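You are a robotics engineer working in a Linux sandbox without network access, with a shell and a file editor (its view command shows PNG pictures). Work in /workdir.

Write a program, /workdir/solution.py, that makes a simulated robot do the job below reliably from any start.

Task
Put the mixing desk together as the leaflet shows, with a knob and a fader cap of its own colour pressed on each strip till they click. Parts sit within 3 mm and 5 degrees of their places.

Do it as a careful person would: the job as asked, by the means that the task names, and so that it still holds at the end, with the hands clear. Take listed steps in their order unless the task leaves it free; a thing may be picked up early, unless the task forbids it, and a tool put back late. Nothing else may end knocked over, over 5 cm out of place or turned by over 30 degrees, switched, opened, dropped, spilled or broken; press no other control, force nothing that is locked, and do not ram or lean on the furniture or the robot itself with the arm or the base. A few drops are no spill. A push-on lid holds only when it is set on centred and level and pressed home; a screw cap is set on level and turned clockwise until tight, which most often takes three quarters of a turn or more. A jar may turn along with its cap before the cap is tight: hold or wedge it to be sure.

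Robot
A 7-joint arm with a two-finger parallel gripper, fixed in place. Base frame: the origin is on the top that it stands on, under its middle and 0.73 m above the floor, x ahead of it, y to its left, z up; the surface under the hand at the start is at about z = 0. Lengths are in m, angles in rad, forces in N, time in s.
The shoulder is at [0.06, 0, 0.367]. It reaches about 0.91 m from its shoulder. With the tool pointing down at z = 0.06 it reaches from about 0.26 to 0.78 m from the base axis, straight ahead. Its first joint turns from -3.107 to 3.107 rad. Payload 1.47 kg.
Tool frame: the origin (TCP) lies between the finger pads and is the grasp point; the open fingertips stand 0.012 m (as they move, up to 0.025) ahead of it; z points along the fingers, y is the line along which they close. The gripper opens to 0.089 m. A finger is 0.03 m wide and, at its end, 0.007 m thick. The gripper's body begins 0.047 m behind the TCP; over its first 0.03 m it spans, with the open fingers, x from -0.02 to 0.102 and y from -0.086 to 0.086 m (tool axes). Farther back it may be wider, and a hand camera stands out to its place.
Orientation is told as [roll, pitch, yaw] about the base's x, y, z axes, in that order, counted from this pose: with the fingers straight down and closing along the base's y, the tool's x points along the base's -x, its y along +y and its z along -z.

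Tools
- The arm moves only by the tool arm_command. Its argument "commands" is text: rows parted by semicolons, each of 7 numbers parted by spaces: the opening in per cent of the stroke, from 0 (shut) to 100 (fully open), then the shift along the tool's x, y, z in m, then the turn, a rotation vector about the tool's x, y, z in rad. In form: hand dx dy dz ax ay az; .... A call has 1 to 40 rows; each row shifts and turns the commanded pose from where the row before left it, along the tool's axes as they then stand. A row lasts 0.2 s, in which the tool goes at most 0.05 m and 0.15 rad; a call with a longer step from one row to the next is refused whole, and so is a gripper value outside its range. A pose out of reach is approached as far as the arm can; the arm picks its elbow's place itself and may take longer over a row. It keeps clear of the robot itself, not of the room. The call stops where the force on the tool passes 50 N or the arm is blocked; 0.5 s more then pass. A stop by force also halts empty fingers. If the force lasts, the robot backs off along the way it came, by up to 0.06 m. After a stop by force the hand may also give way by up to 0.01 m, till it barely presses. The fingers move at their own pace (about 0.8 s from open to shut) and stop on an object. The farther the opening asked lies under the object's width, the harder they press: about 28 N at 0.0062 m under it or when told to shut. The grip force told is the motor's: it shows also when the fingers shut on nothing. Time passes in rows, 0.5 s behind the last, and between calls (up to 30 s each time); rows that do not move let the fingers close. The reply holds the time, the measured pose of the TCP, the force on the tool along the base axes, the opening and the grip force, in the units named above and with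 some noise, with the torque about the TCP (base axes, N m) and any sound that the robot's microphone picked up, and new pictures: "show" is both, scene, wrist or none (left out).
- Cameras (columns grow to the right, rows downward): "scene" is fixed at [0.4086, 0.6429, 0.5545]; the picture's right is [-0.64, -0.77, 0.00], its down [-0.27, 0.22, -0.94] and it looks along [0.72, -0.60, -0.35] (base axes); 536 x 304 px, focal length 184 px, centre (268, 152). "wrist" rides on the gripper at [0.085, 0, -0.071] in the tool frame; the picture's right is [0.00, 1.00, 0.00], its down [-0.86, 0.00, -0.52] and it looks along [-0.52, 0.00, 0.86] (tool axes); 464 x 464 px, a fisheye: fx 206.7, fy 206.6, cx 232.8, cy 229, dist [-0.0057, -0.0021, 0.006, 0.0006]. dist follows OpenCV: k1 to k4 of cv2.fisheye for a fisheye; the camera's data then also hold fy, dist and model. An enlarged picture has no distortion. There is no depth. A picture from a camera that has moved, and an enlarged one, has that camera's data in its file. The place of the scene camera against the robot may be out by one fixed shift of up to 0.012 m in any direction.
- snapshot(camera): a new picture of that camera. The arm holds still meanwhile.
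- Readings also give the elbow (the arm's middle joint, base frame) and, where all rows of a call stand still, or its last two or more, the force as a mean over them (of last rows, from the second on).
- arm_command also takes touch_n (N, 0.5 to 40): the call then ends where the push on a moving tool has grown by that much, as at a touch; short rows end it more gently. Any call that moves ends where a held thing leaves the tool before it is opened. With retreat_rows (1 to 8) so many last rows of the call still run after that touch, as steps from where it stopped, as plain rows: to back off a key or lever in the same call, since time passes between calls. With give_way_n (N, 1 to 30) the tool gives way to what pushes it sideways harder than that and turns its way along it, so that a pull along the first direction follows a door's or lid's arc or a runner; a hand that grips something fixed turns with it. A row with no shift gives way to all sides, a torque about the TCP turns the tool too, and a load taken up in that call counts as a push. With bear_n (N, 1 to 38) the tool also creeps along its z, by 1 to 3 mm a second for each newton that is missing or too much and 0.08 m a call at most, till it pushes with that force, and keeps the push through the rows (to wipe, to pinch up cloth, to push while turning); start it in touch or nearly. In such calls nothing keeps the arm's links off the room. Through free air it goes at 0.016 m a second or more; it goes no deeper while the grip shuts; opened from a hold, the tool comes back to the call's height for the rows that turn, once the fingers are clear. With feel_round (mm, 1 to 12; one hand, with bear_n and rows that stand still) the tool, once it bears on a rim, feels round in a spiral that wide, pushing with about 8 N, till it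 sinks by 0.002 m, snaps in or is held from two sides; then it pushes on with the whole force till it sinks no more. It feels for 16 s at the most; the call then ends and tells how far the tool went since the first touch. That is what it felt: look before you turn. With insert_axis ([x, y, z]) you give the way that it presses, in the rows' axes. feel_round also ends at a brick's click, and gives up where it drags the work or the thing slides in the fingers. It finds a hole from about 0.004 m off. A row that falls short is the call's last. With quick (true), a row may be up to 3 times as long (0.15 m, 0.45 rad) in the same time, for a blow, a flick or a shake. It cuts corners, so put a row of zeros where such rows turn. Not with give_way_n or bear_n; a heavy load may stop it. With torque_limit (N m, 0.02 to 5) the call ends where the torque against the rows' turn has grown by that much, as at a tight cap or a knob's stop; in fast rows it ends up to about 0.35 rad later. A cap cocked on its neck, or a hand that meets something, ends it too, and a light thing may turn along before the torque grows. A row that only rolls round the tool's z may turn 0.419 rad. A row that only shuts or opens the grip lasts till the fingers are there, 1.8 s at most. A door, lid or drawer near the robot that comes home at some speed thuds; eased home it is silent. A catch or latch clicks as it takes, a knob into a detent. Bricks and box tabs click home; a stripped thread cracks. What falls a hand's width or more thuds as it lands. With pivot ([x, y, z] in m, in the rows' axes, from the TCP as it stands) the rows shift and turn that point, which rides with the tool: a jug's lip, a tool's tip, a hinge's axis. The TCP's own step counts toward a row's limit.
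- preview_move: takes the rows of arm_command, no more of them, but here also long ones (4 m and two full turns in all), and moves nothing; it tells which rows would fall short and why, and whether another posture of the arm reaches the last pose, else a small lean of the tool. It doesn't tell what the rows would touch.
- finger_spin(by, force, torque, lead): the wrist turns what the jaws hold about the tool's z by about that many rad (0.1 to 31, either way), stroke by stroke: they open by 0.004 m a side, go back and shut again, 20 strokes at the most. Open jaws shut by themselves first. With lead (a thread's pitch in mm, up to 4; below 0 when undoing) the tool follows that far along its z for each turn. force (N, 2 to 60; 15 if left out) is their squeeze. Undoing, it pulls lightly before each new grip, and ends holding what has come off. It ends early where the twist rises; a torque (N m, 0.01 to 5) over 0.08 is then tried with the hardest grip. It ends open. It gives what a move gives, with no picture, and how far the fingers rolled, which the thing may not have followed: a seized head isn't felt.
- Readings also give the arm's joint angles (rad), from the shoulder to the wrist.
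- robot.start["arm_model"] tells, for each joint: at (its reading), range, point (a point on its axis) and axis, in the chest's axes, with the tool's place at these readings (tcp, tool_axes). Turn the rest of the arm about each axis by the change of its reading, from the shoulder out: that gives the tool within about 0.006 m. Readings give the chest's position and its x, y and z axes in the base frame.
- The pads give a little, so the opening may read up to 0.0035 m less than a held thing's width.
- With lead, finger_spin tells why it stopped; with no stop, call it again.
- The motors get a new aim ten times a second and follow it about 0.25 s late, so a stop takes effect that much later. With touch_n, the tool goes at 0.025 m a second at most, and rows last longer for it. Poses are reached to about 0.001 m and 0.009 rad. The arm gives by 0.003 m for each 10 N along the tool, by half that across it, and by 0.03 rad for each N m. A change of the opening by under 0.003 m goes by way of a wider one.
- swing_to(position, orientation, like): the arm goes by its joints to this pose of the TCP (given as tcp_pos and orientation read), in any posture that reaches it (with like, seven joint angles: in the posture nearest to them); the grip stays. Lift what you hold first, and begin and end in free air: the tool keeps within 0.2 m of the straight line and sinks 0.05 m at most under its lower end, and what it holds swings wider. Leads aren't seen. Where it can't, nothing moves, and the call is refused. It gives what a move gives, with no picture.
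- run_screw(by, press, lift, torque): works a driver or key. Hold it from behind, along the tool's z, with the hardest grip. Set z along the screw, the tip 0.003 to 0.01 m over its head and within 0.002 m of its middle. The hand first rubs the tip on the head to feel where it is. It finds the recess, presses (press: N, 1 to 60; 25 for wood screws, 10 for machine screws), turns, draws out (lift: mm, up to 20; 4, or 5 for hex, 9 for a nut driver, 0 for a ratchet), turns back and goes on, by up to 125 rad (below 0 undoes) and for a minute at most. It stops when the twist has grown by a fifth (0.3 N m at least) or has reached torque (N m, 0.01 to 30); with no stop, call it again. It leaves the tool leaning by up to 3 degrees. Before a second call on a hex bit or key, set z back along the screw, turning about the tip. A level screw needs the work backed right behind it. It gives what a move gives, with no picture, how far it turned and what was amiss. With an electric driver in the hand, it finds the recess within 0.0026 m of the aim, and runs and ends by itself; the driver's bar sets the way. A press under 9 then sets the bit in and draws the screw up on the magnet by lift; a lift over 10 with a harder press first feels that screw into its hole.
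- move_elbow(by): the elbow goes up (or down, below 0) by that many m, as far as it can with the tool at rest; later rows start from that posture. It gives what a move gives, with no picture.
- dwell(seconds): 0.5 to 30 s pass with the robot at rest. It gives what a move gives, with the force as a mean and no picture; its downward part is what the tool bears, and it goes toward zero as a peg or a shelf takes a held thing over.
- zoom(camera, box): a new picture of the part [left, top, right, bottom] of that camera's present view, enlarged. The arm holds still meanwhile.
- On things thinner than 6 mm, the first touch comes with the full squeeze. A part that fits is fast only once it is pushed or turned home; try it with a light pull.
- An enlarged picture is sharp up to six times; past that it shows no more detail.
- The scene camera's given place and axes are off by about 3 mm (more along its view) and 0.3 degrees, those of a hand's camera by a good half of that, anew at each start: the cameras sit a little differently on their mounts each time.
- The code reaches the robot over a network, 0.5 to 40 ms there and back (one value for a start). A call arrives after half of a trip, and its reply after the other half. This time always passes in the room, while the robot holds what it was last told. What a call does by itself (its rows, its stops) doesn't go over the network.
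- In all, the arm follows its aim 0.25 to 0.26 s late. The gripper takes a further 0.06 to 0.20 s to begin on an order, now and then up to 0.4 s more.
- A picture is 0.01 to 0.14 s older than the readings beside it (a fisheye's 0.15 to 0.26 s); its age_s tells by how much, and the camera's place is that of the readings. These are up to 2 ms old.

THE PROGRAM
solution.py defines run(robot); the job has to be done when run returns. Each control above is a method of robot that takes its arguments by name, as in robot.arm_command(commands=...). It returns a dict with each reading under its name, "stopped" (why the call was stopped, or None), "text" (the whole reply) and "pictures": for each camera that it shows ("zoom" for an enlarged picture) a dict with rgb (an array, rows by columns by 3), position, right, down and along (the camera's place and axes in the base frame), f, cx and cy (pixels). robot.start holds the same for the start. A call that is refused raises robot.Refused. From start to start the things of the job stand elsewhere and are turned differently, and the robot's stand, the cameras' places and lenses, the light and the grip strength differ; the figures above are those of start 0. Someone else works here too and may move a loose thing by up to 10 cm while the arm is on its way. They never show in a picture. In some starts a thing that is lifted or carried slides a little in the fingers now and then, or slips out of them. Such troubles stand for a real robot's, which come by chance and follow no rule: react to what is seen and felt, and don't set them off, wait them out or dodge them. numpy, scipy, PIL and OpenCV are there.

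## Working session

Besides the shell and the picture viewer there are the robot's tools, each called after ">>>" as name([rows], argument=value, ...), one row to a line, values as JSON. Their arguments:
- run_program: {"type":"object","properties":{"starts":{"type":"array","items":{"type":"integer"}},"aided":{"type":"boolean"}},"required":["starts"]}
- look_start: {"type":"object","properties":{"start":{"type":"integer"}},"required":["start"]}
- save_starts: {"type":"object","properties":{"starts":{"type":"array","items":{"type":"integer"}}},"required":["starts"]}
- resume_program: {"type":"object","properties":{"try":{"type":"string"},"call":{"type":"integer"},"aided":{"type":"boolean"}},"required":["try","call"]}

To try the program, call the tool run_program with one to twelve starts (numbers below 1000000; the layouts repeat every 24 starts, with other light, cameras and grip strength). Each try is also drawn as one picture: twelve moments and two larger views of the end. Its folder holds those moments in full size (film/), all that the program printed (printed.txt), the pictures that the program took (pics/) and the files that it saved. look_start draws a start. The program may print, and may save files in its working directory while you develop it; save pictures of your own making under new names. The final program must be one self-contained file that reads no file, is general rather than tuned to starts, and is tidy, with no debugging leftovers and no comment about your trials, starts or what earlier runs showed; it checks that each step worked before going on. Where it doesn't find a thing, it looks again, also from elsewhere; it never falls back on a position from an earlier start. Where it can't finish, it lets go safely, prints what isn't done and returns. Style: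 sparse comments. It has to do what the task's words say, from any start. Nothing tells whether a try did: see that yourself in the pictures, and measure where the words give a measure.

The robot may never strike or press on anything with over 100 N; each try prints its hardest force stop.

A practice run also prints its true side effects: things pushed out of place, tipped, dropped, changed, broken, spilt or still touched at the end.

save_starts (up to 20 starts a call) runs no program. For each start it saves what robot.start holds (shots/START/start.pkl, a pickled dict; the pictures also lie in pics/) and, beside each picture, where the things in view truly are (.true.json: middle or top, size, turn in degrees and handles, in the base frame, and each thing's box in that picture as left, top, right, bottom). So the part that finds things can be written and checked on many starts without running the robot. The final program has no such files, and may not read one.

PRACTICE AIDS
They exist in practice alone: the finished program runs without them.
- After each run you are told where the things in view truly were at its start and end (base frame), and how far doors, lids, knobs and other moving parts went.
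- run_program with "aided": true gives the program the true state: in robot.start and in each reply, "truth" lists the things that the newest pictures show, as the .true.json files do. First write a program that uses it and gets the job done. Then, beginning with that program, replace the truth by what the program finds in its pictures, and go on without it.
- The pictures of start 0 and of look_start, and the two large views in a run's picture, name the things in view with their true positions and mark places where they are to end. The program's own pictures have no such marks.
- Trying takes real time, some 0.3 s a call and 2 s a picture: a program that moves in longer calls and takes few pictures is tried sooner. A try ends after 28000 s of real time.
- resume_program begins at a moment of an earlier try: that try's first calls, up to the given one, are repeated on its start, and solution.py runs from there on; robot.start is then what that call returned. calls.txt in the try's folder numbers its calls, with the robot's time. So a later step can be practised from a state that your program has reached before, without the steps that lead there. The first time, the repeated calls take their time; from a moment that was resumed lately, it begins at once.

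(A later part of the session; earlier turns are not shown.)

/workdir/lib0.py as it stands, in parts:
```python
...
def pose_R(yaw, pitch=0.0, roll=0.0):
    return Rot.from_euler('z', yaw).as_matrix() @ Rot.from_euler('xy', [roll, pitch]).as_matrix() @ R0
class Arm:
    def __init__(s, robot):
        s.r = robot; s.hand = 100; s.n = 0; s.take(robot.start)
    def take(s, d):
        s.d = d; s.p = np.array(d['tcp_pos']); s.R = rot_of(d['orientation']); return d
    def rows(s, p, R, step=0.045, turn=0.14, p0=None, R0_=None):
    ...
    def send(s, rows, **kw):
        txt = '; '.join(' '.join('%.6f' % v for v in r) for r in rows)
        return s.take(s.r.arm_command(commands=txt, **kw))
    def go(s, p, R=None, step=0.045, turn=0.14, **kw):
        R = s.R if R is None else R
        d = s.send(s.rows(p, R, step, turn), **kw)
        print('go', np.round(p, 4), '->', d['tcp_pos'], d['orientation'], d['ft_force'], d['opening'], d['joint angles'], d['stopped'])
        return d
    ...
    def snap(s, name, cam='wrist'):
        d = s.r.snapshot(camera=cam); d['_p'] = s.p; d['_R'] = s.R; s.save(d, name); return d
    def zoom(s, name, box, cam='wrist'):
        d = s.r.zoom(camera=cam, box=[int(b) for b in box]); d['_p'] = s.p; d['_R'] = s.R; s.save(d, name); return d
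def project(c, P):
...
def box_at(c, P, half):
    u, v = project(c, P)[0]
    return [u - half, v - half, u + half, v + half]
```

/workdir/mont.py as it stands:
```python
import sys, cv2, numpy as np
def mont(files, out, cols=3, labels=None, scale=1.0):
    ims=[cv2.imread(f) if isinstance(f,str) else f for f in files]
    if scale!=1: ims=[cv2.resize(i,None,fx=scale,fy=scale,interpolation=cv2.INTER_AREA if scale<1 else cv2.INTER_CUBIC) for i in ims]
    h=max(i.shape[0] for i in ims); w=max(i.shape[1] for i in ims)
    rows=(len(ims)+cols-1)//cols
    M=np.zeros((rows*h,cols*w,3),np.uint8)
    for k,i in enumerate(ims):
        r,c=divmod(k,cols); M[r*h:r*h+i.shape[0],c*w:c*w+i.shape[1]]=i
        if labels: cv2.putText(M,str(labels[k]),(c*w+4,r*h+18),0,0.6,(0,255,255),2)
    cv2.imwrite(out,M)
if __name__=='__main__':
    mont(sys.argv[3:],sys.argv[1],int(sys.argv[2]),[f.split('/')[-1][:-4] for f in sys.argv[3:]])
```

View /workdir/v/a.png

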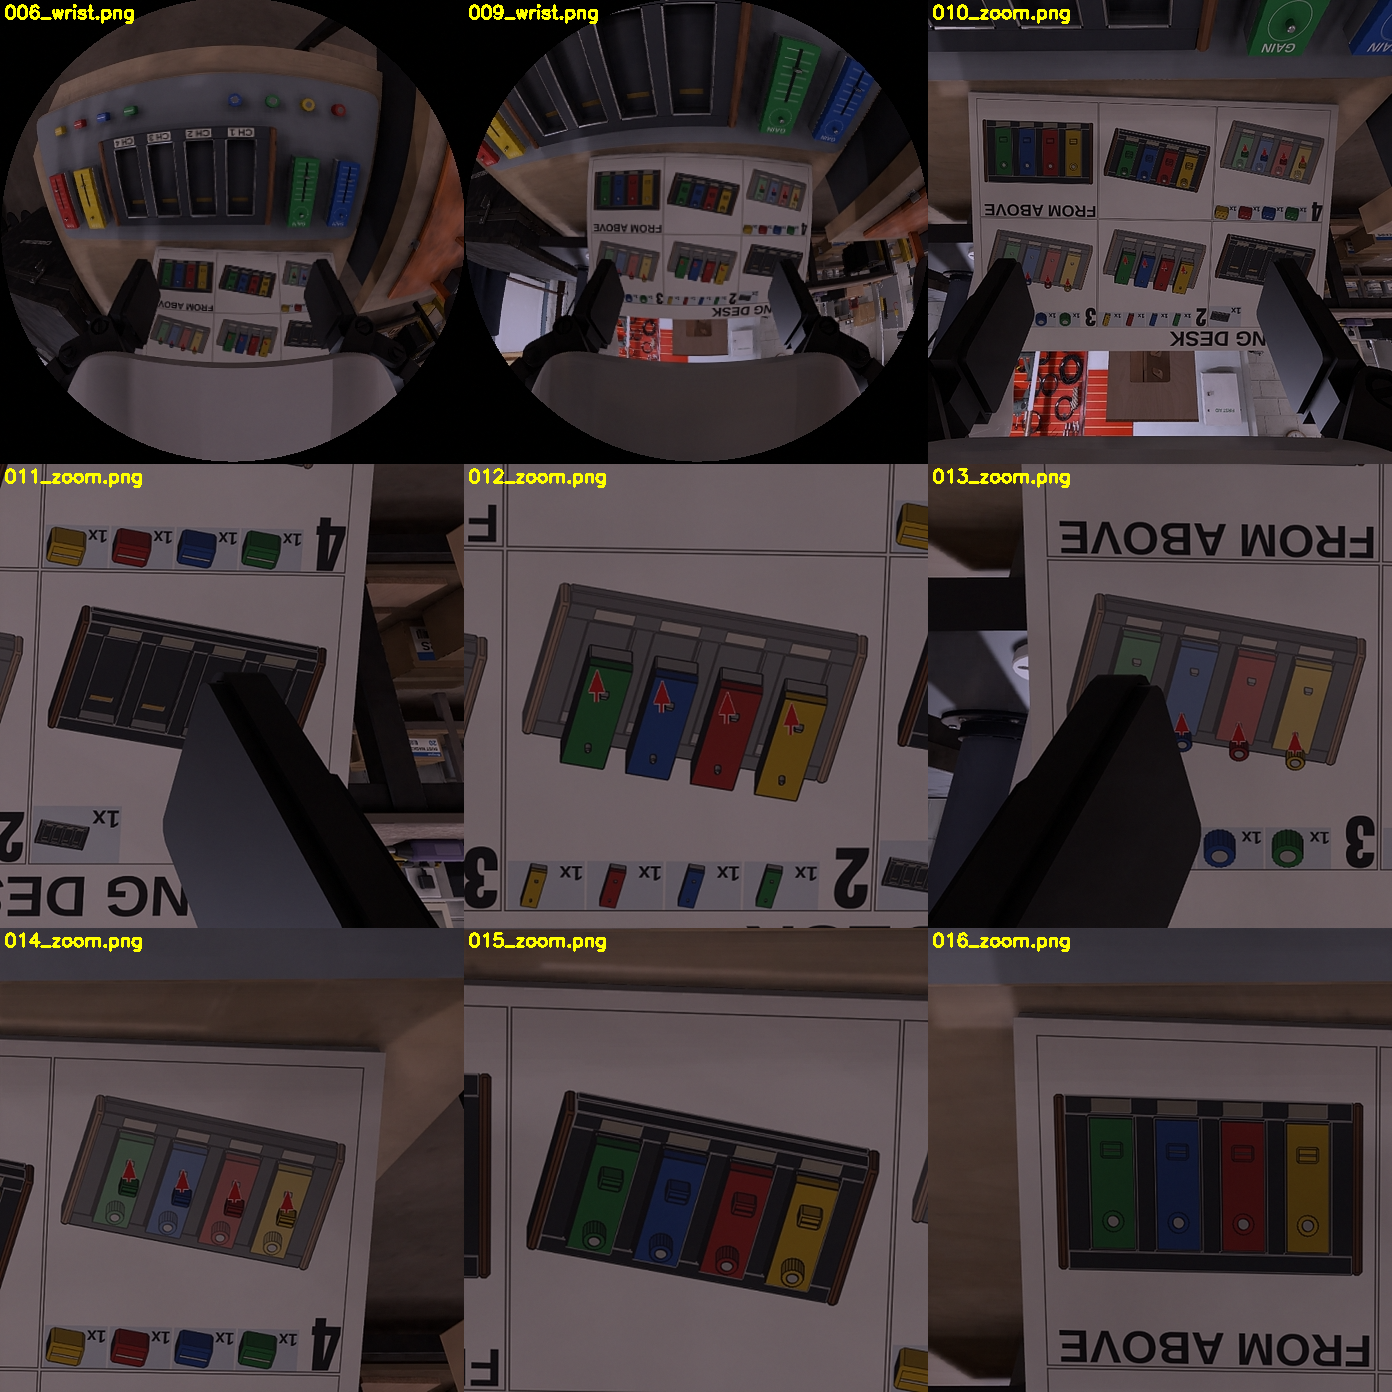

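View /workdir/v/b.png

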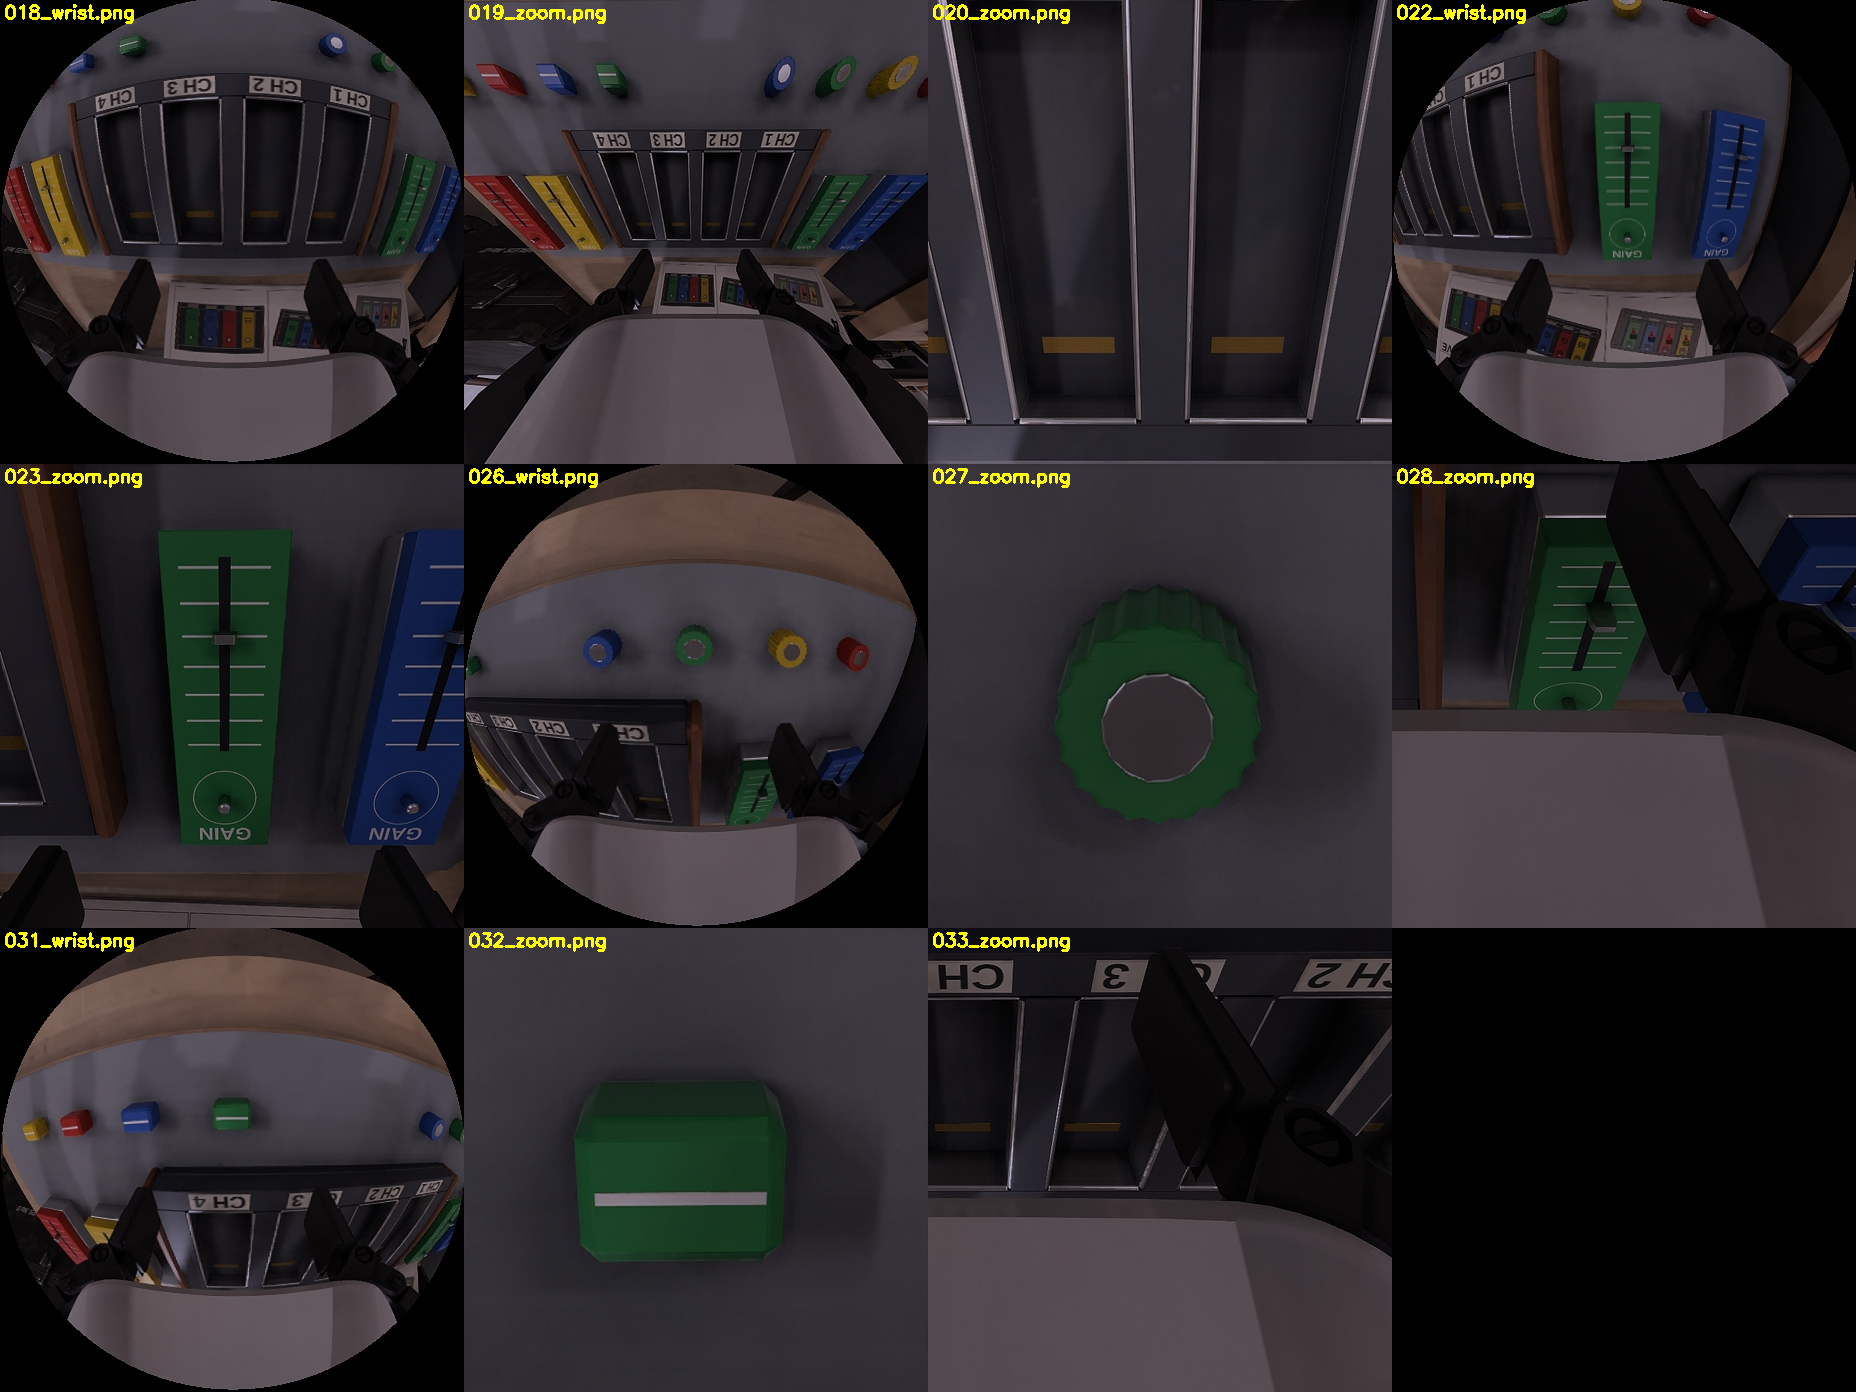

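```bash
cd /workdir; python3 - <<'E'
s=open('lib0.py').read()
s=s.replace("s.take(robot.start)","s.take(robot.start); s.cp = s.p.copy(); s.cR = s.R.copy()")
s=s.replace("""        R = s.R if R is None else R
        d = s.send(s.rows(p, R, step, turn), **kw)
""","""        R = s.cR if R is None else R
        d = s.send(s.rows(p, R, step, turn, s.cp, s.cR) + [[s.hand, 0, 0, 0, 0, 0, 0]] * rest, **kw)
        s.cp, s.cR = np.array(p, float), R
        if d['stopped']: s.cp, s.cR = s.p.copy(), s.R.copy()
""").replace("turn=0.14, **kw):\n        R = s.cR","turn=0.14, rest=2, **kw):\n        R = s.cR")
s+='''
CAM = np.array([0.085, 0, -0.071]); ALONG = np.array([-0.517, 0, 0.856])
def view_pose(T, dist, R):
    return np.array(T) - R @ (CAM + ALONG * dist)
'''
open('lib0.py','w').write(s)
E
cat > e2.py <<'E'
def run(robot):
    a = Arm(robot)
    a.go([a.p[0], a.p[1], 0.30])
    a.go([0.55, -0.25, 0.30], pose_R(np.pi/2))
    a.go([0.52, -0.165, 0.20], pose_R(np.pi), rest=0)
    for i in range(4):
        d = a.send([[100,0,0,0,0,0,0]]); print(d['time'], d['tcp_pos'], d['orientation'])
    for dp in [(0.001,0,0),(0.0005,0,0),(-0.0005,0,0),(-0.001,0,0),(0,0.0005,0),(0,0.0005,0),(0,-0.001,0),(0,0,0.001),(0,0,-0.001),(0.0002,0,0),(0.0002,0,0)]:
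        a.go(a.cp + dp)
    k = 0
    F = [0.53, -0.165, 0.04]
    for yaw, pit, dist in [(np.pi, 0, 0.24), (np.pi, 0.45, 0.24), (np.pi/2, 0.3, 0.26), (np.pi*1.5, 0.3, 0.26)]:
        R = pose_R(yaw, pit)
        a.go(view_pose(F, dist, R), R)
        d = a.snap('f%d' % k); k += 1; c = d['pictures']['wrist']
        for y in (-0.096, -0.032, 0.032, 0.096):
            for x in (-0.045, 0.045):
                a.zoom('f%d' % k, box_at(c, np.array(F) + [x, y, 0], 48)); k += 1
    a.go([0.52, -0.3, 0.2], pose_R(np.pi))
    k = 0
    S = [0.505, -0.46, 0.035]
    for yaw, pit, dist in [(np.pi, 0.45, 0.2), (np.pi, -0.4, 0.2), (np.pi/2, -0.5, 0.22), (np.pi*1.5, 0.0, 0.22)]:
        R = pose_R(yaw, pit)
        p = view_pose(S, dist, R)
        a.go([p[0], p[1], 0.2], R)
        a.go(p, R)
        d = a.snap('s%d' % k); k += 1; c = d['pictures']['wrist']
        for x in (-0.04, 0.04):
            a.zoom('s%d' % k, box_at(c, np.array(S) + [x, 0, 0], 45)); k += 1
        a.go([p[0], p[1], 0.2], R)
E
cat lib0.py e2.py > solution.py
```

```text
(no output)
```

>>> run_program(starts=[20], aided=true)

```text
start 20: the program ran to its end; ended at 60 s after 83 calls; force stops 0; side effects: none; picture: runs/005_start20/film.png
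truly, at the start (base frame, m): blue channel strip middle [0.505, -0.46, 0.032], turned 90.0 degrees; green channel strip middle [0.505, -0.375, 0.032], turned 90.0 degrees; yellow channel strip middle [0.505, 0.045, 0.032], turned 90.0 degrees; red channel strip middle [0.505, 0.13, 0.032], turned 90.0 degrees; yellow gain knob middle [0.662, -0.375, 0.02], turned 90.0 degrees; red gain knob middle [0.662, -0.435, 0.02], turned 90.0 degrees; blue gain knob middle [0.662, -0.255, 0.02], turned 90.0 degrees; green gain knob middle [0.662, -0.315, 0.02], turned 90.0 degrees; yellow fader cap middle [0.662, 0.105, 0.02], turned 90.0 degrees; red fader cap middle [0.662, 0.045, 0.02], turned 90.0 degrees; blue fader cap middle [0.662, -0.015, 0.02], turned 90.0 degrees; green fader cap middle [0.662, -0.075, 0.02], turned 90.0 degrees; small mixing desk frame middle [0.53, -0.165, 0.028], turned 90.0 degrees; mixer kit board middle [0.55, -0.165, 0.006], turned 90.0 degrees; mixing desk leaflet middle [0.263, -0.271, 0.133], turned 92.0 degrees
truly, at the end (base frame, m): blue channel strip middle [0.505, -0.46, 0.032], turned 90.0 degrees; green channel strip middle [0.505, -0.375, 0.032], turned 90.0 degrees; yellow channel strip middle [0.505, 0.045, 0.032], turned 90.0 degrees; red channel strip middle [0.505, 0.13, 0.032], turned 90.0 degrees; yellow gain knob middle [0.662, -0.375, 0.02], turned 90.0 degrees; red gain knob middle [0.662, -0.435, 0.02], turned 90.0 degrees; green gain knob middle [0.662, -0.315, 0.02], turned 90.0 degrees; yellow fader cap middle [0.662, 0.105, 0.02], turned 90.0 degrees; red fader cap middle [0.662, 0.045, 0.02], turned 90.0 degrees; blue fader cap middle [0.662, -0.015, 0.02], turned 90.0 degrees; green fader cap middle [0.662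, -0.075, 0.02], turned 90.0 degrees; mixing desk leaflet middle [0.263, -0.271, 0.133], turned 92.0 degrees; small mixing desk frame middle [0.53, -0.165, 0.028], turned 90.0 degrees; mixer kit board middle [0.55, -0.165, 0.006], turned 90.0 degrees
truly, parts that move: cable reeler crank turns from 0 (shut) to 360 (open) degrees: 0 at the start, 0 to 0 on the way, 0 at the end
.452, -3.138] [1.3, 0.5, -0.6] 0.0887 [-0.639, 0.154, 0.347, 2.496, 0.873, 0.108, -1.162] None
go [ 0.53   -0.1674  0.1994] -> [0.5297, -0.1674, 0.1998] [-0.005, 0.304, 1.567] [0.3, -0.3, -0.4] 0.0887 [0.468, 0.309, -0.738, 2.19, -0.145, 0.649, 1.449] None
go [ 0.53   -0.1626  0.1994] -> [0.5296, -0.1633, 0.199] [0.001, 0.3, -1.569] [-0.1, 0.3, -0.7] 0.0887 [-0.375, 0.346, -0.07, 1.976, 0.356, 0.983, -2.238] None
go [ 0.52 -0.3   0.2 ] -> [0.5211, -0.2998, 0.1996] [0.002, 0.0, -3.138] [0.7, -0.1, -0.4] 0.0887 [-0.175, 0.45, -0.445, 1.876, 0.246, 0.867, -0.745] None
go [ 0.478 -0.46   0.2  ] -> [0.4777, -0.4616, 0.2003] [0.0, 0.454, -3.14] [-0.3, 0.1, 0.3] 0.0887 [-0.707, 0.52, -0.239, 1.813, 0.798, 0.682, -1.499] None
go [ 0.478  -0.46    0.1332] -> [0.478, -0.4606, 0.1326] [0.0, 0.454, -3.14] [-0.2, 0.6, -1.2] 0.0887 [-0.752, 0.649, -0.168, 1.806, 0.904, 0.576, -1.62] None
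go [ 0.478 -0.46   0.2  ] -> [0.4762, -0.4597, 0.2005] [0.0, 0.454, -3.14] [0.2, 0.6, 0.7] 0.0887 [-0.714, 0.513, -0.229, 1.826, 0.792, 0.675, -1.497] None
go [ 0.561 -0.46   0.2  ] -> [0.5476, -0.4589, 0.2] [0.0, -0.262, -3.14] [0.5, -0.6, -0.3] 0.0887 [-0.62, 1.292, -0.414, 0.367, 0.216, 1.702, -0.771] None
go [ 0.561  -0.46    0.1201] -> [0.5548, -0.4598, 0.1212] [0.004, -0.26, -3.142] [0.5, -0.4, 0.1] 0.0887 [-0.635, 1.347, -0.223, 0.475, 0.047, 1.524, -0.716] None
go [ 0.561 -0.46   0.2  ] -> [0.5548, -0.4598, 0.1214] [0.004, -0.26, -3.142] [-0.5, 0.5, 1.1] 0.0887 [-0.635, 1.347, -0.223, 0.475, 0.047, 1.524, -0.716] None
go [ 0.505  -0.5415  0.2   ] -> [0.554, -0.4603, 0.1213] [0.004, -0.26, 3.124] [0.3, -0.7, -0.2] 0.0887 [-0.637, 1.347, -0.223, 0.473, 0.051, 1.527, -0.702] None
go [ 0.505  -0.5415  0.1242] -> [0.5552, -0.4595, 0.1116] [0.004, -0.258, 3.124] [0.4, -0.8, 0.0] 0.0887 [-0.641, 1.381, -0.222, 0.438, 0.051, 1.527, -0.696] None
go [ 0.505  -0.5415  0.2   ] -> [0.5377, -0.4608, 0.1858] [0.004, -0.26, 3.124] [-0.6, -0.1, -0.1] 0.0887 [-0.642, 1.112, -0.168, 0.721, -0.021, 1.511, -0.712] None
go [ 0.505  -0.4313  0.2   ] -> [0.4309, -0.4587, 0.1585] [0.002, -0.242, -0.014] [-0.1, -0.2, 0.4] 0.0887 [-0.463, 0.611, -0.541, 1.838, 0.757, 0.75, 1.696] None
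go [ 0.505  -0.4313  0.1523] -> [0.4441, -0.4576, 0.1112] [0.002, -0.242, -0.014] [-0.3, 0.3, 0.0] 0.0887 [-0.492, 0.719, -0.476, 1.799, 0.833, 0.682, 1.656] None
go [ 0.505  -0.4313  0.2   ] -> [0.4311, -0.4583, 0.1583] [0.002, -0.242, -0.014] [-0.3, -0.1, 0.3] 0.0887 [-0.461, 0.609, -0.541, 1.84, 0.757, 0.749, 1.696] None
```

```bash
cd /workdir; head -22 runs/005_start20/printed.txt; python3 -c "
from mont import *
import pickle
def L(n):
    d=pickle.load(open('runs/005_start20/%s.pkl'%n,'rb')); return list(d['pictures'].values())[0]['rgb'][:,:,::-1]
N=['f0','f1','f2','f3','f9','f10','f11','f12','f18','f19','f20','f21']
mont([L(n) for n in N],'v/a.png',4,N)
N=['s%d'%i for i in range(12)]
mont([L(n) for n in N],'v/b.png',3,N)
print(pickle.load(open('runs/005_start20/f1.pkl','rb')))
" | cut -c1-600 | grep -v '^ *\[' | grep -v '^$' | head -30
```

```text
go [ 0.5075 -0.1664  0.3   ] -> [0.5088, -0.1665, 0.3001] [0.0, 0.0, 0.0] [0.0, 0.1, -0.9] 0.0887 [-0.021, 0.059, -0.34, 2.054, 0.023, 1.031, 2.768] None
go [ 0.55 -0.25  0.3 ] -> [0.5509, -0.2507, 0.2994] [0.005, -0.002, 1.571] [0.3, -0.5, -0.1] 0.0887 [-0.237, 0.307, -0.267, 1.742, 0.087, 1.11, 1.038] None
go [ 0.52  -0.165  0.2  ] -> [0.5185, -0.1641, 0.2008] [0.0, -0.003, 3.14] [-0.7, 0.9, 0.3] 0.0887 [-0.293, 0.23, -0.051, 2.142, 0.016, 0.771, -0.353] None
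8.2 [0.5189, -0.164, 0.2007] [0.0, -0.004, 3.137]
8.9 [0.5188, -0.164, 0.2007] [0.0, -0.004, 3.137]
9.7 [0.5189, -0.164, 0.2007] [0.0, -0.004, 3.137]
10.4 [0.5188, -0.164, 0.2007] [0.0, -0.004, 3.137]
go [ 0.521 -0.165  0.2  ] -> [0.5204, -0.1648, 0.1996] [0.0, -0.004, 3.137] [-0.2, 0.3, 0.1] 0.0887 [-0.293, 0.237, -0.052, 2.136, 0.017, 0.771, -0.351] None
go [ 0.5215 -0.165   0.2   ] -> [0.5211, -0.1643, 0.1996] [0.0, -0.004, 3.137] [0.6, -0.3, -0.7] 0.0887 [-0.293, 0.241, -0.051, 2.133, 0.017, 0.771, -0.351] None
go [ 0.521 -0.165  0.2  ] -> [0.5211, -0.1643, 0.1996] [0.0, -0.004, 3.137] [0.9, -0.6, 0.3] 0.0887 [-0.293, 0.241, -0.051, 2.133, 0.017, 0.771, -0.351] None
go [ 0.52  -0.165  0.2  ] -> [0.5196, -0.1648, 0.2006] [0.0, -0.004, 3.137] [0.3, -1.1, -1.3] 0.0887 [-0.293, 0.236, -0.052, 2.138, 0.017, 0.773, -0.351] None
go [ 0.52   -0.1645  0.2   ] -> [0.5196, -0.1648, 0.2006] [0.0, -0.004, 3.137] [0.4, -0.4, 0.5] 0.0887 [-0.293, 0.236, -0.052, 2.138, 0.017, 0.773, -0.351] None
go [ 0.52  -0.164  0.2  ] -> [0.5194, -0.1638, 0.2006] [0.0, -0.004, 3.137] [0.4, 0.1, -0.3] 0.0887 [-0.293, 0.234, -0.052, 2.14, 0.016, 0.773, -0.349] None
go [ 0.52  -0.165  0.2  ] -> [0.5195, -0.1649, 0.2006] [0.0, -0.004, 3.137] [0.2, 0.4, 0.2] 0.0887 [-0.293, 0.236, -0.052, 2.138, 0.017, 0.773, -0.351] None
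go [ 0.52  -0.165  0.201] -> [0.52, -0.1659, 0.2015] [0.0, -0.004, 3.137] [-0.5, -0.3, -0.3] 0.0887 [-0.295, 0.234, -0.052, 2.135, 0.017, 0.777, -0.353] None
go [ 0.52  -0.165  0.2  ] -> [0.5199, -0.1658, 0.2005] [0.0, -0.004, 3.137] [-0.2, 0.0, 0.0] 0.0887 [-0.295, 0.237, -0.052, 2.135, 0.017, 0.773, -0.354] None
go [ 0.5202 -0.165   0.2   ] -> [0.5199, -0.1658, 0.2006] [0.0, -0.004, 3.137] [-0.2, -0.2, 0.1] 0.0887 [-0.295, 0.237, -0.052, 2.135, 0.017, 0.773, -0.354] None
go [ 0.5204 -0.165   0.2   ] -> [0.5205, -0.1647, 0.2006] [0.0, -0.004, 3.137] [-0.3, 0.3, -0.1] 0.0887 [-0.293, 0.237, -0.052, 2.135, 0.017, 0.773, -0.351] None
go [ 0.5691 -0.165   0.1744] -> [0.5696, -0.1651, 0.1742] [0.0, -0.002, -3.138] [0.3, 0.5, 0.7] 0.0887 [-0.278, 0.417, -0.038, 1.957, 0.023, 0.77, -0.332] None
go [ 0.5067 -0.165   0.1781] -> [0.5077, -0.1648, 0.1777] [-0.002, 0.452, -3.138] [1.3, 0.5, -0.6] 0.0887 [-0.639, 0.154, 0.347, 2.496, 0.873, 0.108, -1.162] None
go [ 0.53   -0.1674  0.1994] -> [0.5297, -0.1674, 0.1998] [-0.005, 0.304, 1.567] [0.3, -0.3, -0.4] 0.0887 [0.468, 0.309, -0.738, 2.19, -0.145, 0.649, 1.449] None
go [ 0.53   -0.1626  0.1994] -> [0.5296, -0.1633, 0.199] [0.001, 0.3, -1.569] [-0.1, 0.3, -0.7] 0.0887 [-0.375, 0.346, -0.07, 1.976, 0.356, 0.983, -2.238] None
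{'stopped': None, 'text': '3.89 times; it has an f, cx and cy of its own', '3.89 times; it has an f, cx and cy of its own': '', 'truth': [{'name': 'blue channel strip', 'centre': [0.505, -0.46, 0.032], 'size': [0.044, 0.132, 0.042], 'yaw': 90.0, 'tilt': 0, 'foot_top_z': [0.011, 0.053]}, {'name': 'green channel strip', 'centre': [0.505, -0.375, 0.032], 'size': [0.044, 0.132, 0.042], 'yaw': 90.0, 'tilt': 0, 'foot_top_z': [0.011, 0.053]}, {'name': 'yellow channel strip', 'centre': [0.505, 0.045, 0.032], 'size': [0.044, 0.132, 0.042], 'yaw': 90.0, 'tilt': 0, 'foot_top_z': [0.011, 0.053]}, {'name':
        ...,
        ...,
        ...,
       ...,
        ...,
        ...,
        ...,
```

View /workdir/v/a.png

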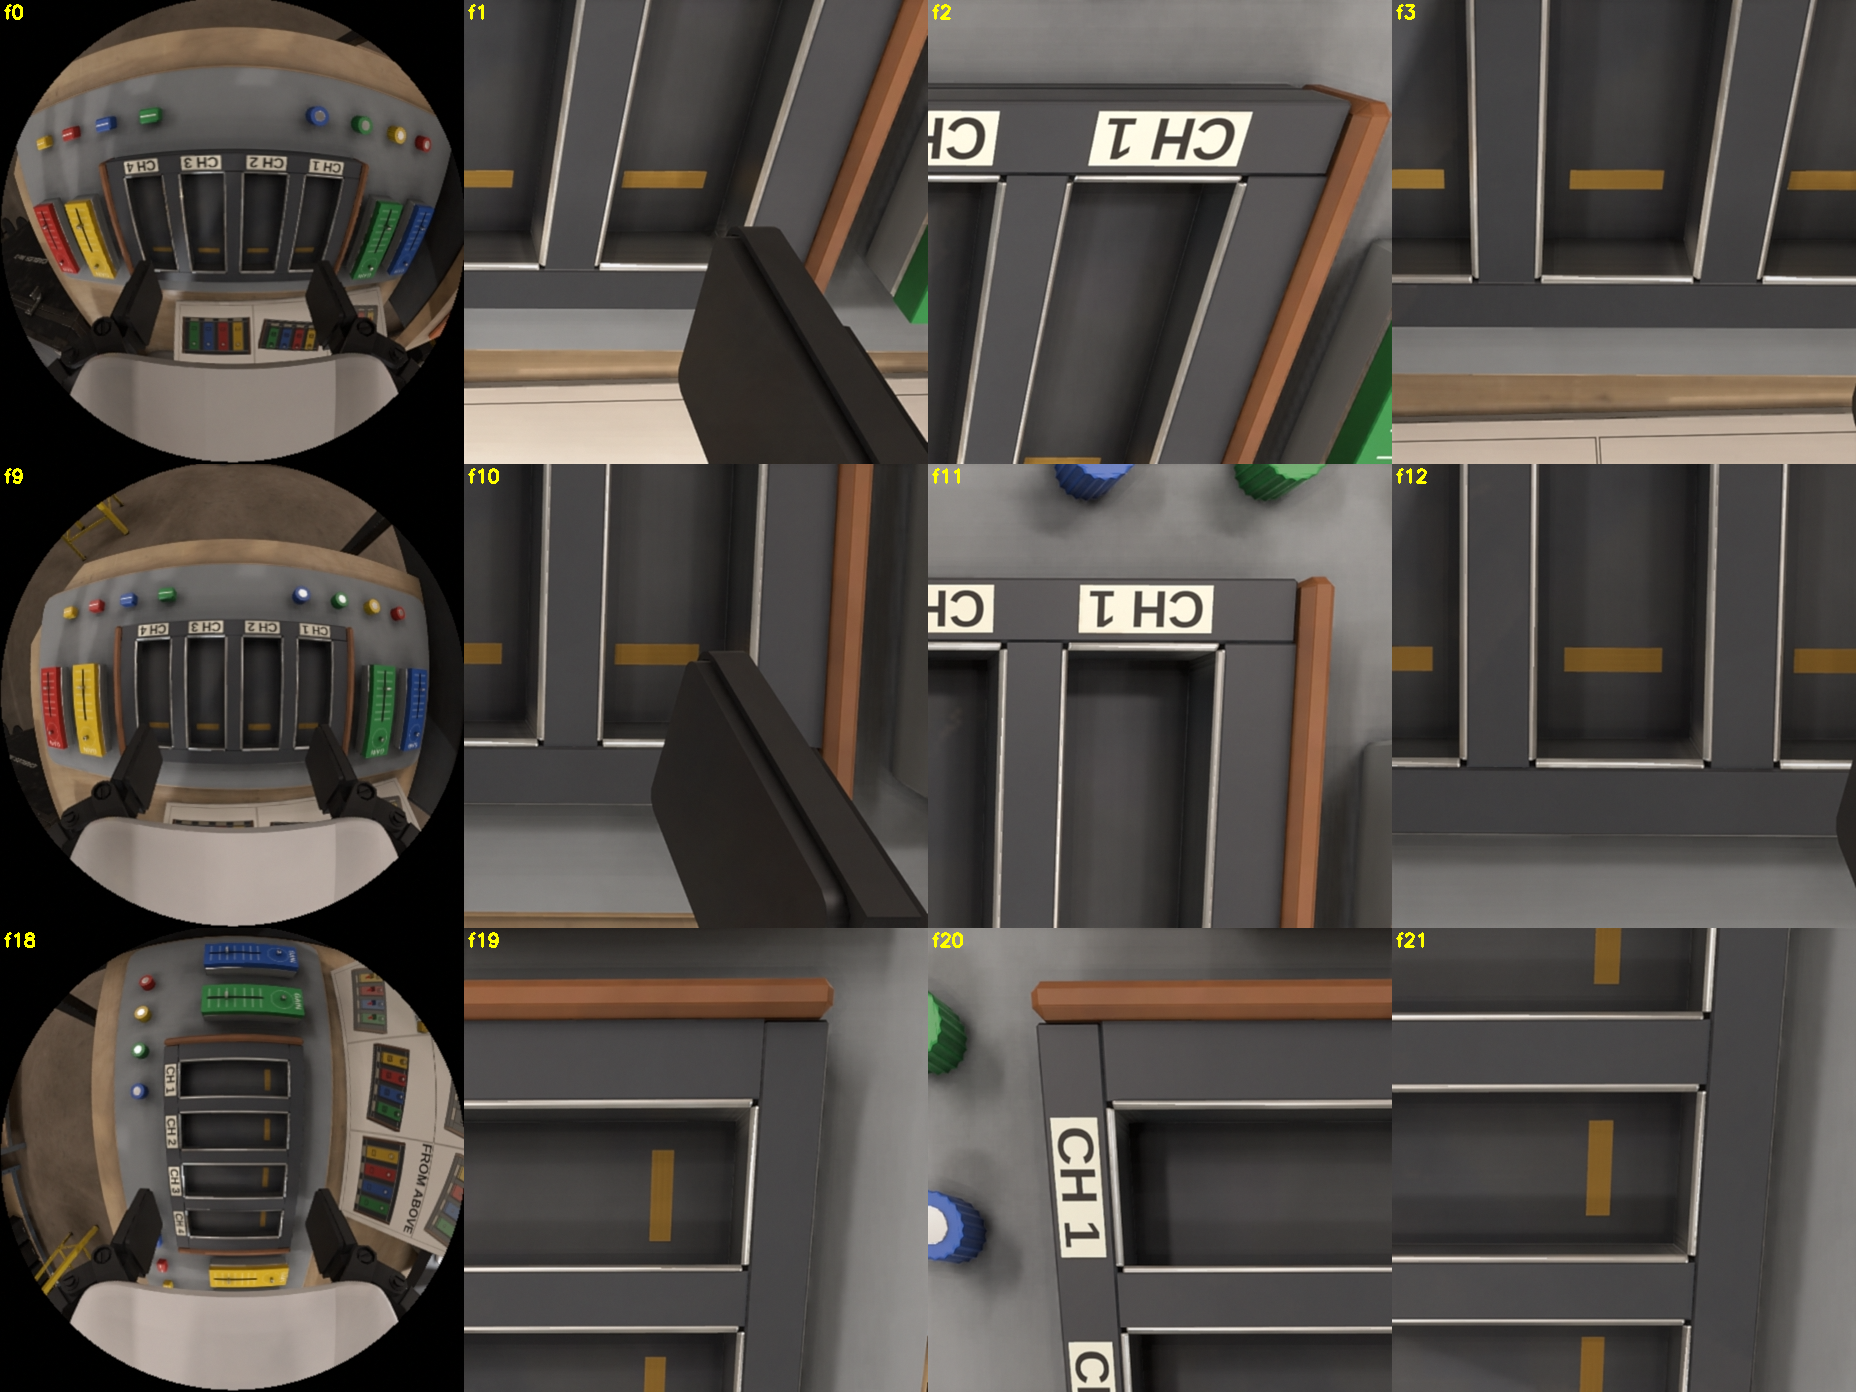

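View /workdir/v/b.png

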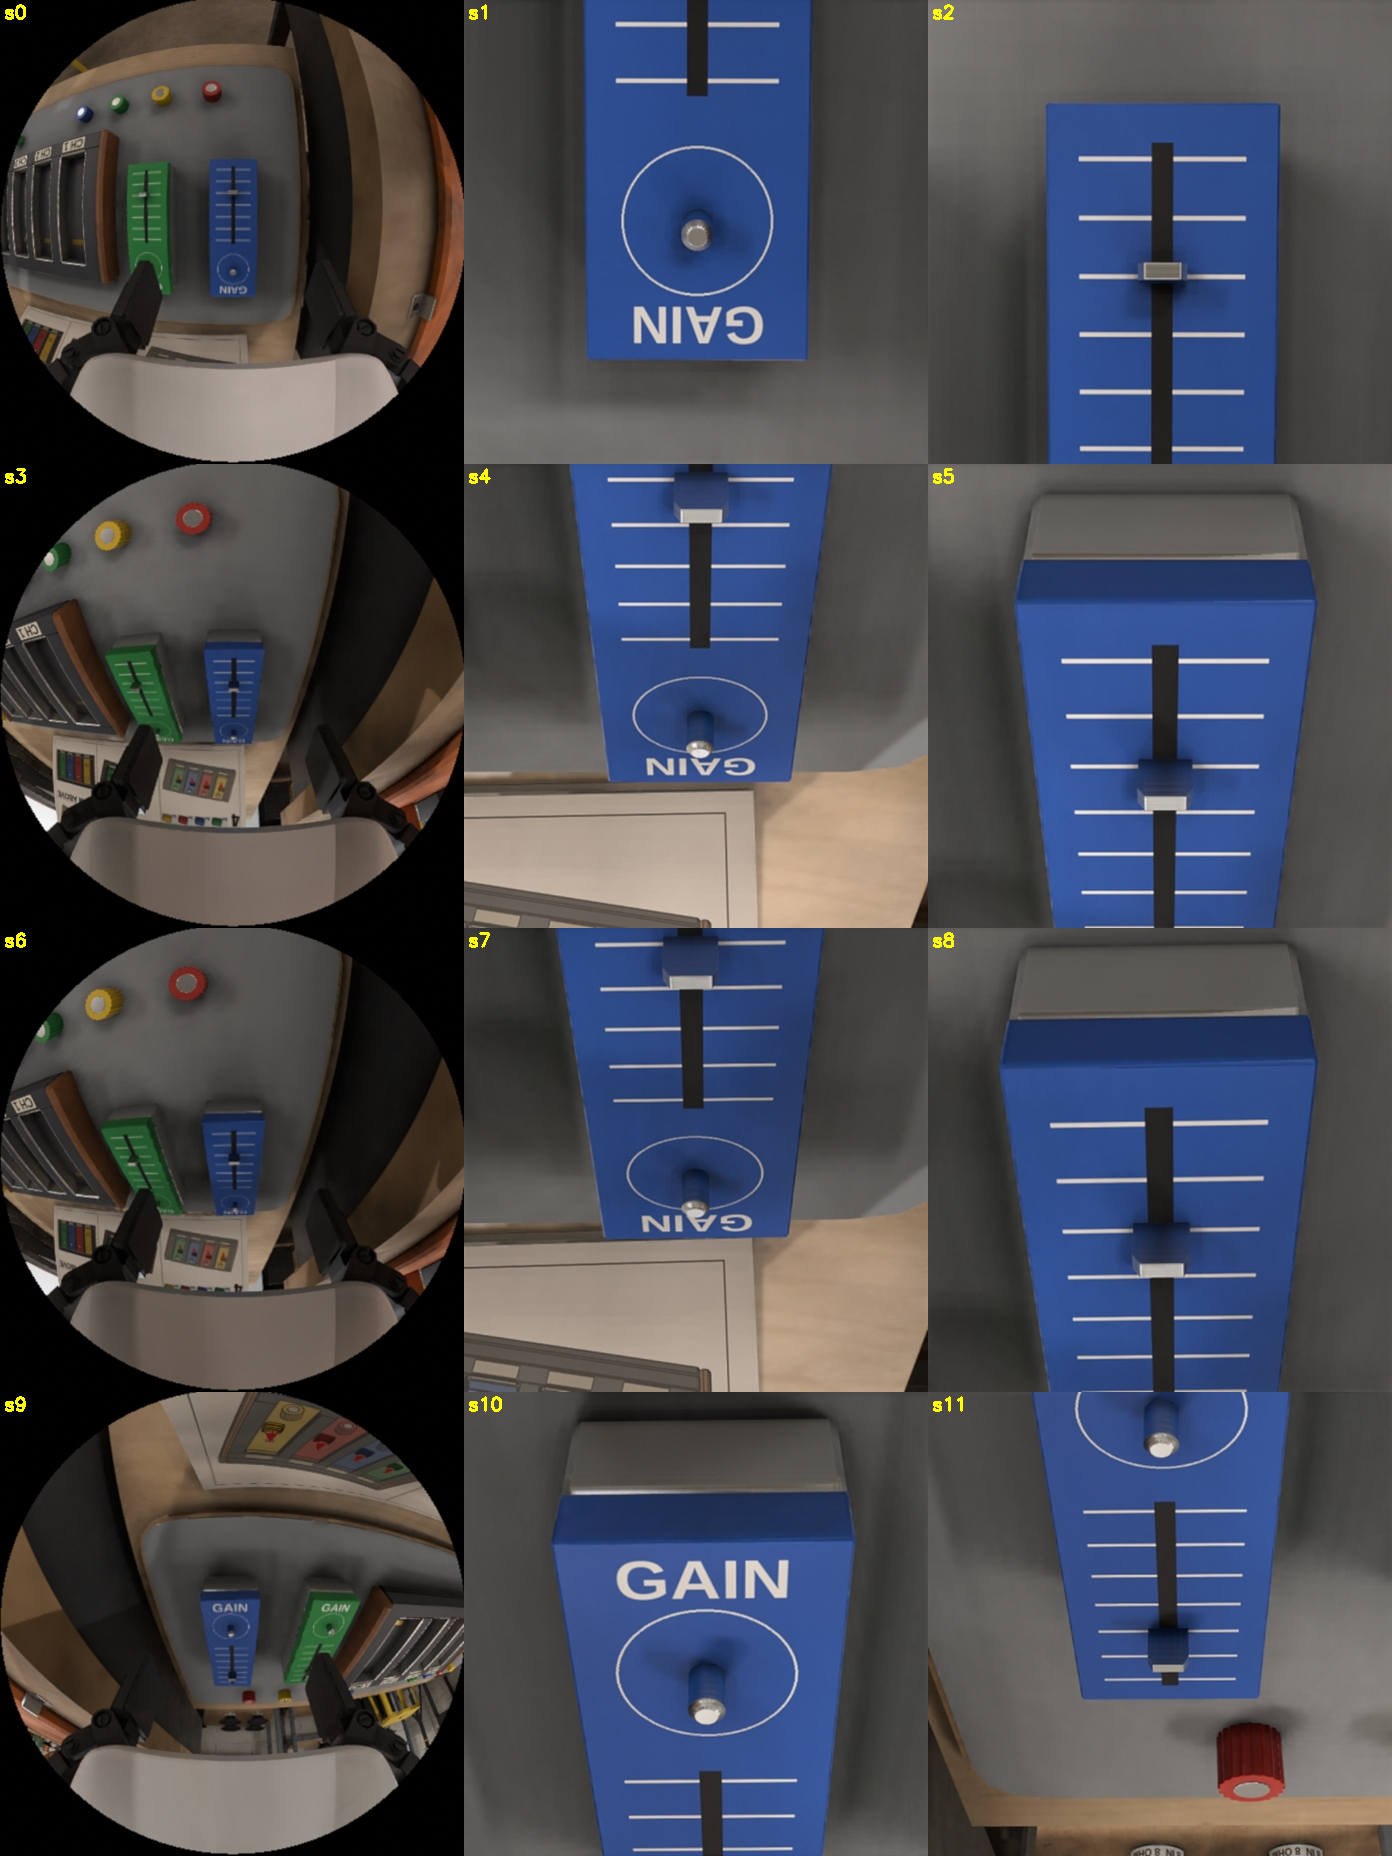

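```bash
cd /workdir; cat > dev.py <<'E'
from lib0 import *
from mont import mont
from scipy.optimize import least_squares
def L(run,n):
    d=pickle.load(open('runs/%s/%s.pkl'%(run,n),'rb')); c=dict(list(d['pictures'].values())[0]); c['_p']=d.get('_p'); c['_R']=d.get('_R'); return c
def ray(c,uv):
    x=(uv[0]-c['cx'])/c['f']; y=(uv[1]-c['cy'])/c['f']
    r=c['along']+x*c['right']+y*c['down']; return r/np.linalg.norm(r)
def tri(obs):
    A=np.zeros((3,3)); b=np.zeros(3)
    for c,uv in obs:
        r=ray(c,uv); M=np.eye(3)-np.outer(r,r); A+=M; b+=M@c['position']
    P=np.linalg.solve(A,b)
    return P,[np.round(project(c,P)[0]-uv,1) for c,uv in obs]
def onz(c,uv,z):
    r=ray(c,uv); return c['position']+r*(z-c['position'][2])/r[2]
E
python3 - <<'E'
from dev import *
np.set_printoptions(precision=4,suppress=True)
R='005_start20'
S={i:L(R,'s%d'%i) for i in range(12)}
F={i:L(R,'f%d'%i) for i in range(36)}
def o(i,u,v): return (S[i],np.array([u%464,v%464],float))
def f(i,u,v): return (F[i],np.array([u%464,v%464],float))
for i in (0,3,9):
    c=S[i]; print(c['_R'].T@(c['position']-c['_p']), c['_R'].T@c['along'], c['_R'].T@c['right'])
print('corner gain',tri([o(1,588,359),o(4,610,781),o(10,853,1541)]))
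print('corner gain',tri([o(1,807,359),o(4,791,781),o(10,553,1540)]))
print('corner far',tri([o(2,1046,104),o(5,1015,601),o(11,1259,1697)]))
print('corner far',tri([o(2,1280,104),o(5,1315,601),o(11,1082,1697)]))
print('shaft',tri([o(1,696,235),o(4,699,751),o(10,707,1714)]))
print('lever',tri([o(2,1163,271),o(5,1165,803),o(11,1168,1667)]))
print('slot end',tri([o(1,697,96),o(4,700,648),o(10,711,1772)]))
print('slot end',tri([o(2,1162,143),o(5,1165,645),o(11,1170,1685)]))
print('label',tri([f(2,1105,111),f(11,1080,585),f(20,1061,1258)]))
print('label',tri([f(2,1252,111),f(11,1214,586),f(20,1050,1117)]))
print('label',tri([f(2,1089,165),f(11,1079,632),f(20,1106,1258)]))
print('label',tri([f(2,1237,165),f(11,1212,633),f(20,1096,1117)]))
print('rim',tri([f(2,1071,177),f(11,1064,645),f(20,1118,1271)]))
print('rim',tri([f(2,1246,177),f(11,1224,645),f(20,1109,1102)]))
print('orange',tri([f(1,625,171),f(10,616,644),f(19,650,1241)]))
print('orange',tri([f(1,622,188),f(10,615,664),f(19,671,1241)]))
print('rim',tri([f(1,598,268),f(10,599,746),f(19,747,1270)]))
E
```

```text
[ 0.0849 -0.0008 -0.0709] [-0.5172 -0.0001  0.8559] [-0.001   1.     -0.0004]
[ 0.0852 -0.0006 -0.071 ] [-0.5162 -0.0013  0.8565] [-0.0003  1.      0.0013]
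[ 0.0855  0.0007 -0.071 ] [-0.5187 -0.0005  0.855 ] [-0.0007  1.      0.0003]
corner gain (array([ 0.4392, -0.438 ,  0.0438]), [array([-2.2,  0.4]), array([-3. ,  0.3]), array([-8.1, -0.5])])
corner gain (array([ 0.439 , -0.4818,  0.0434]), [array([-2. ,  0.5]), array([-3.7, -1.2]), array([-9. ,  1.5])])
corner far (array([ 0.5716, -0.4378,  0.0436]), [array([-4. , -1.7]), array([-4.7,  2.1]), array([-5.6, -1.6])])
corner far (array([ 0.5716, -0.4817,  0.0435]), [array([-4.1, -1.7]), array([-2.5,  1.2]), array([-4.3, -0.4])])
shaft (array([ 0.4672, -0.4596,  0.0524]), [array([-2. ,  0.4]), array([-2.9, -0.4]), array([-6.3,  0.4])])
lever (array([ 0.5396, -0.4598,  0.053 ]), [array([-3.8, -0.8]), array([-3.3,  0.6]), array([-5.4, -0.4])])
slot end (array([ 0.4924, -0.4596,  0.0442]), [array([-2.6, -0.8]), array([-3.6,  0.6]), array([-6.8, -0.5])])
slot end (array([ 0.5643, -0.4597,  0.0442]), [array([-3.3, -1.6]), array([-4. ,  1.4]), array([-4.9, -0.8])])
label (array([ 0.6155, -0.2446,  0.0425]), [array([-5.4,  2.6]), array([-0.3,  0.8]), array([-3.7, -4. ])])
label (array([ 0.6155, -0.2849,  0.041 ]), [array([-0.8,  1.5]), array([-2.9,  1.4]), array([-2.8, -2.9])])
label (array([ 0.6016, -0.2444,  0.0418]), [array([-2. ,  1.8]), array([-2.3,  1.6]), array([-3.4, -3.4])])
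label (array([ 0.6016, -0.2849,  0.0414]), [array([-1.6,  1.6]), array([-2.6,  1.2]), array([-3. , -3.4])])
rim (array([ 0.5981, -0.2404,  0.0409]), [array([-2.1,  1.7]), array([-1.7,  0.9]), array([-2.6, -3.1])])
rim (array([ 0.598 , -0.2893,  0.04  ]), [array([-1.1,  1.4]), array([-3. ,  2.2]), array([-3.7, -3.4])])
orange (array([ 0.4893, -0.2506,  0.0232]), [array([-0.9,  1.2]), array([-2.2,  1.3]), array([-2.5, -3.2])])
orange (array([ 0.4824, -0.2505,  0.0237]), [array([-1.1,  1. ]), array([-1.8,  1.7]), array([-2.7, -3. ])])
rim (array([ 0.461 , -0.2406,  0.0409]), [array([-2.7,  1.7]), array([-1.2,  0.3]), array([-2.1, -4.3])])
```

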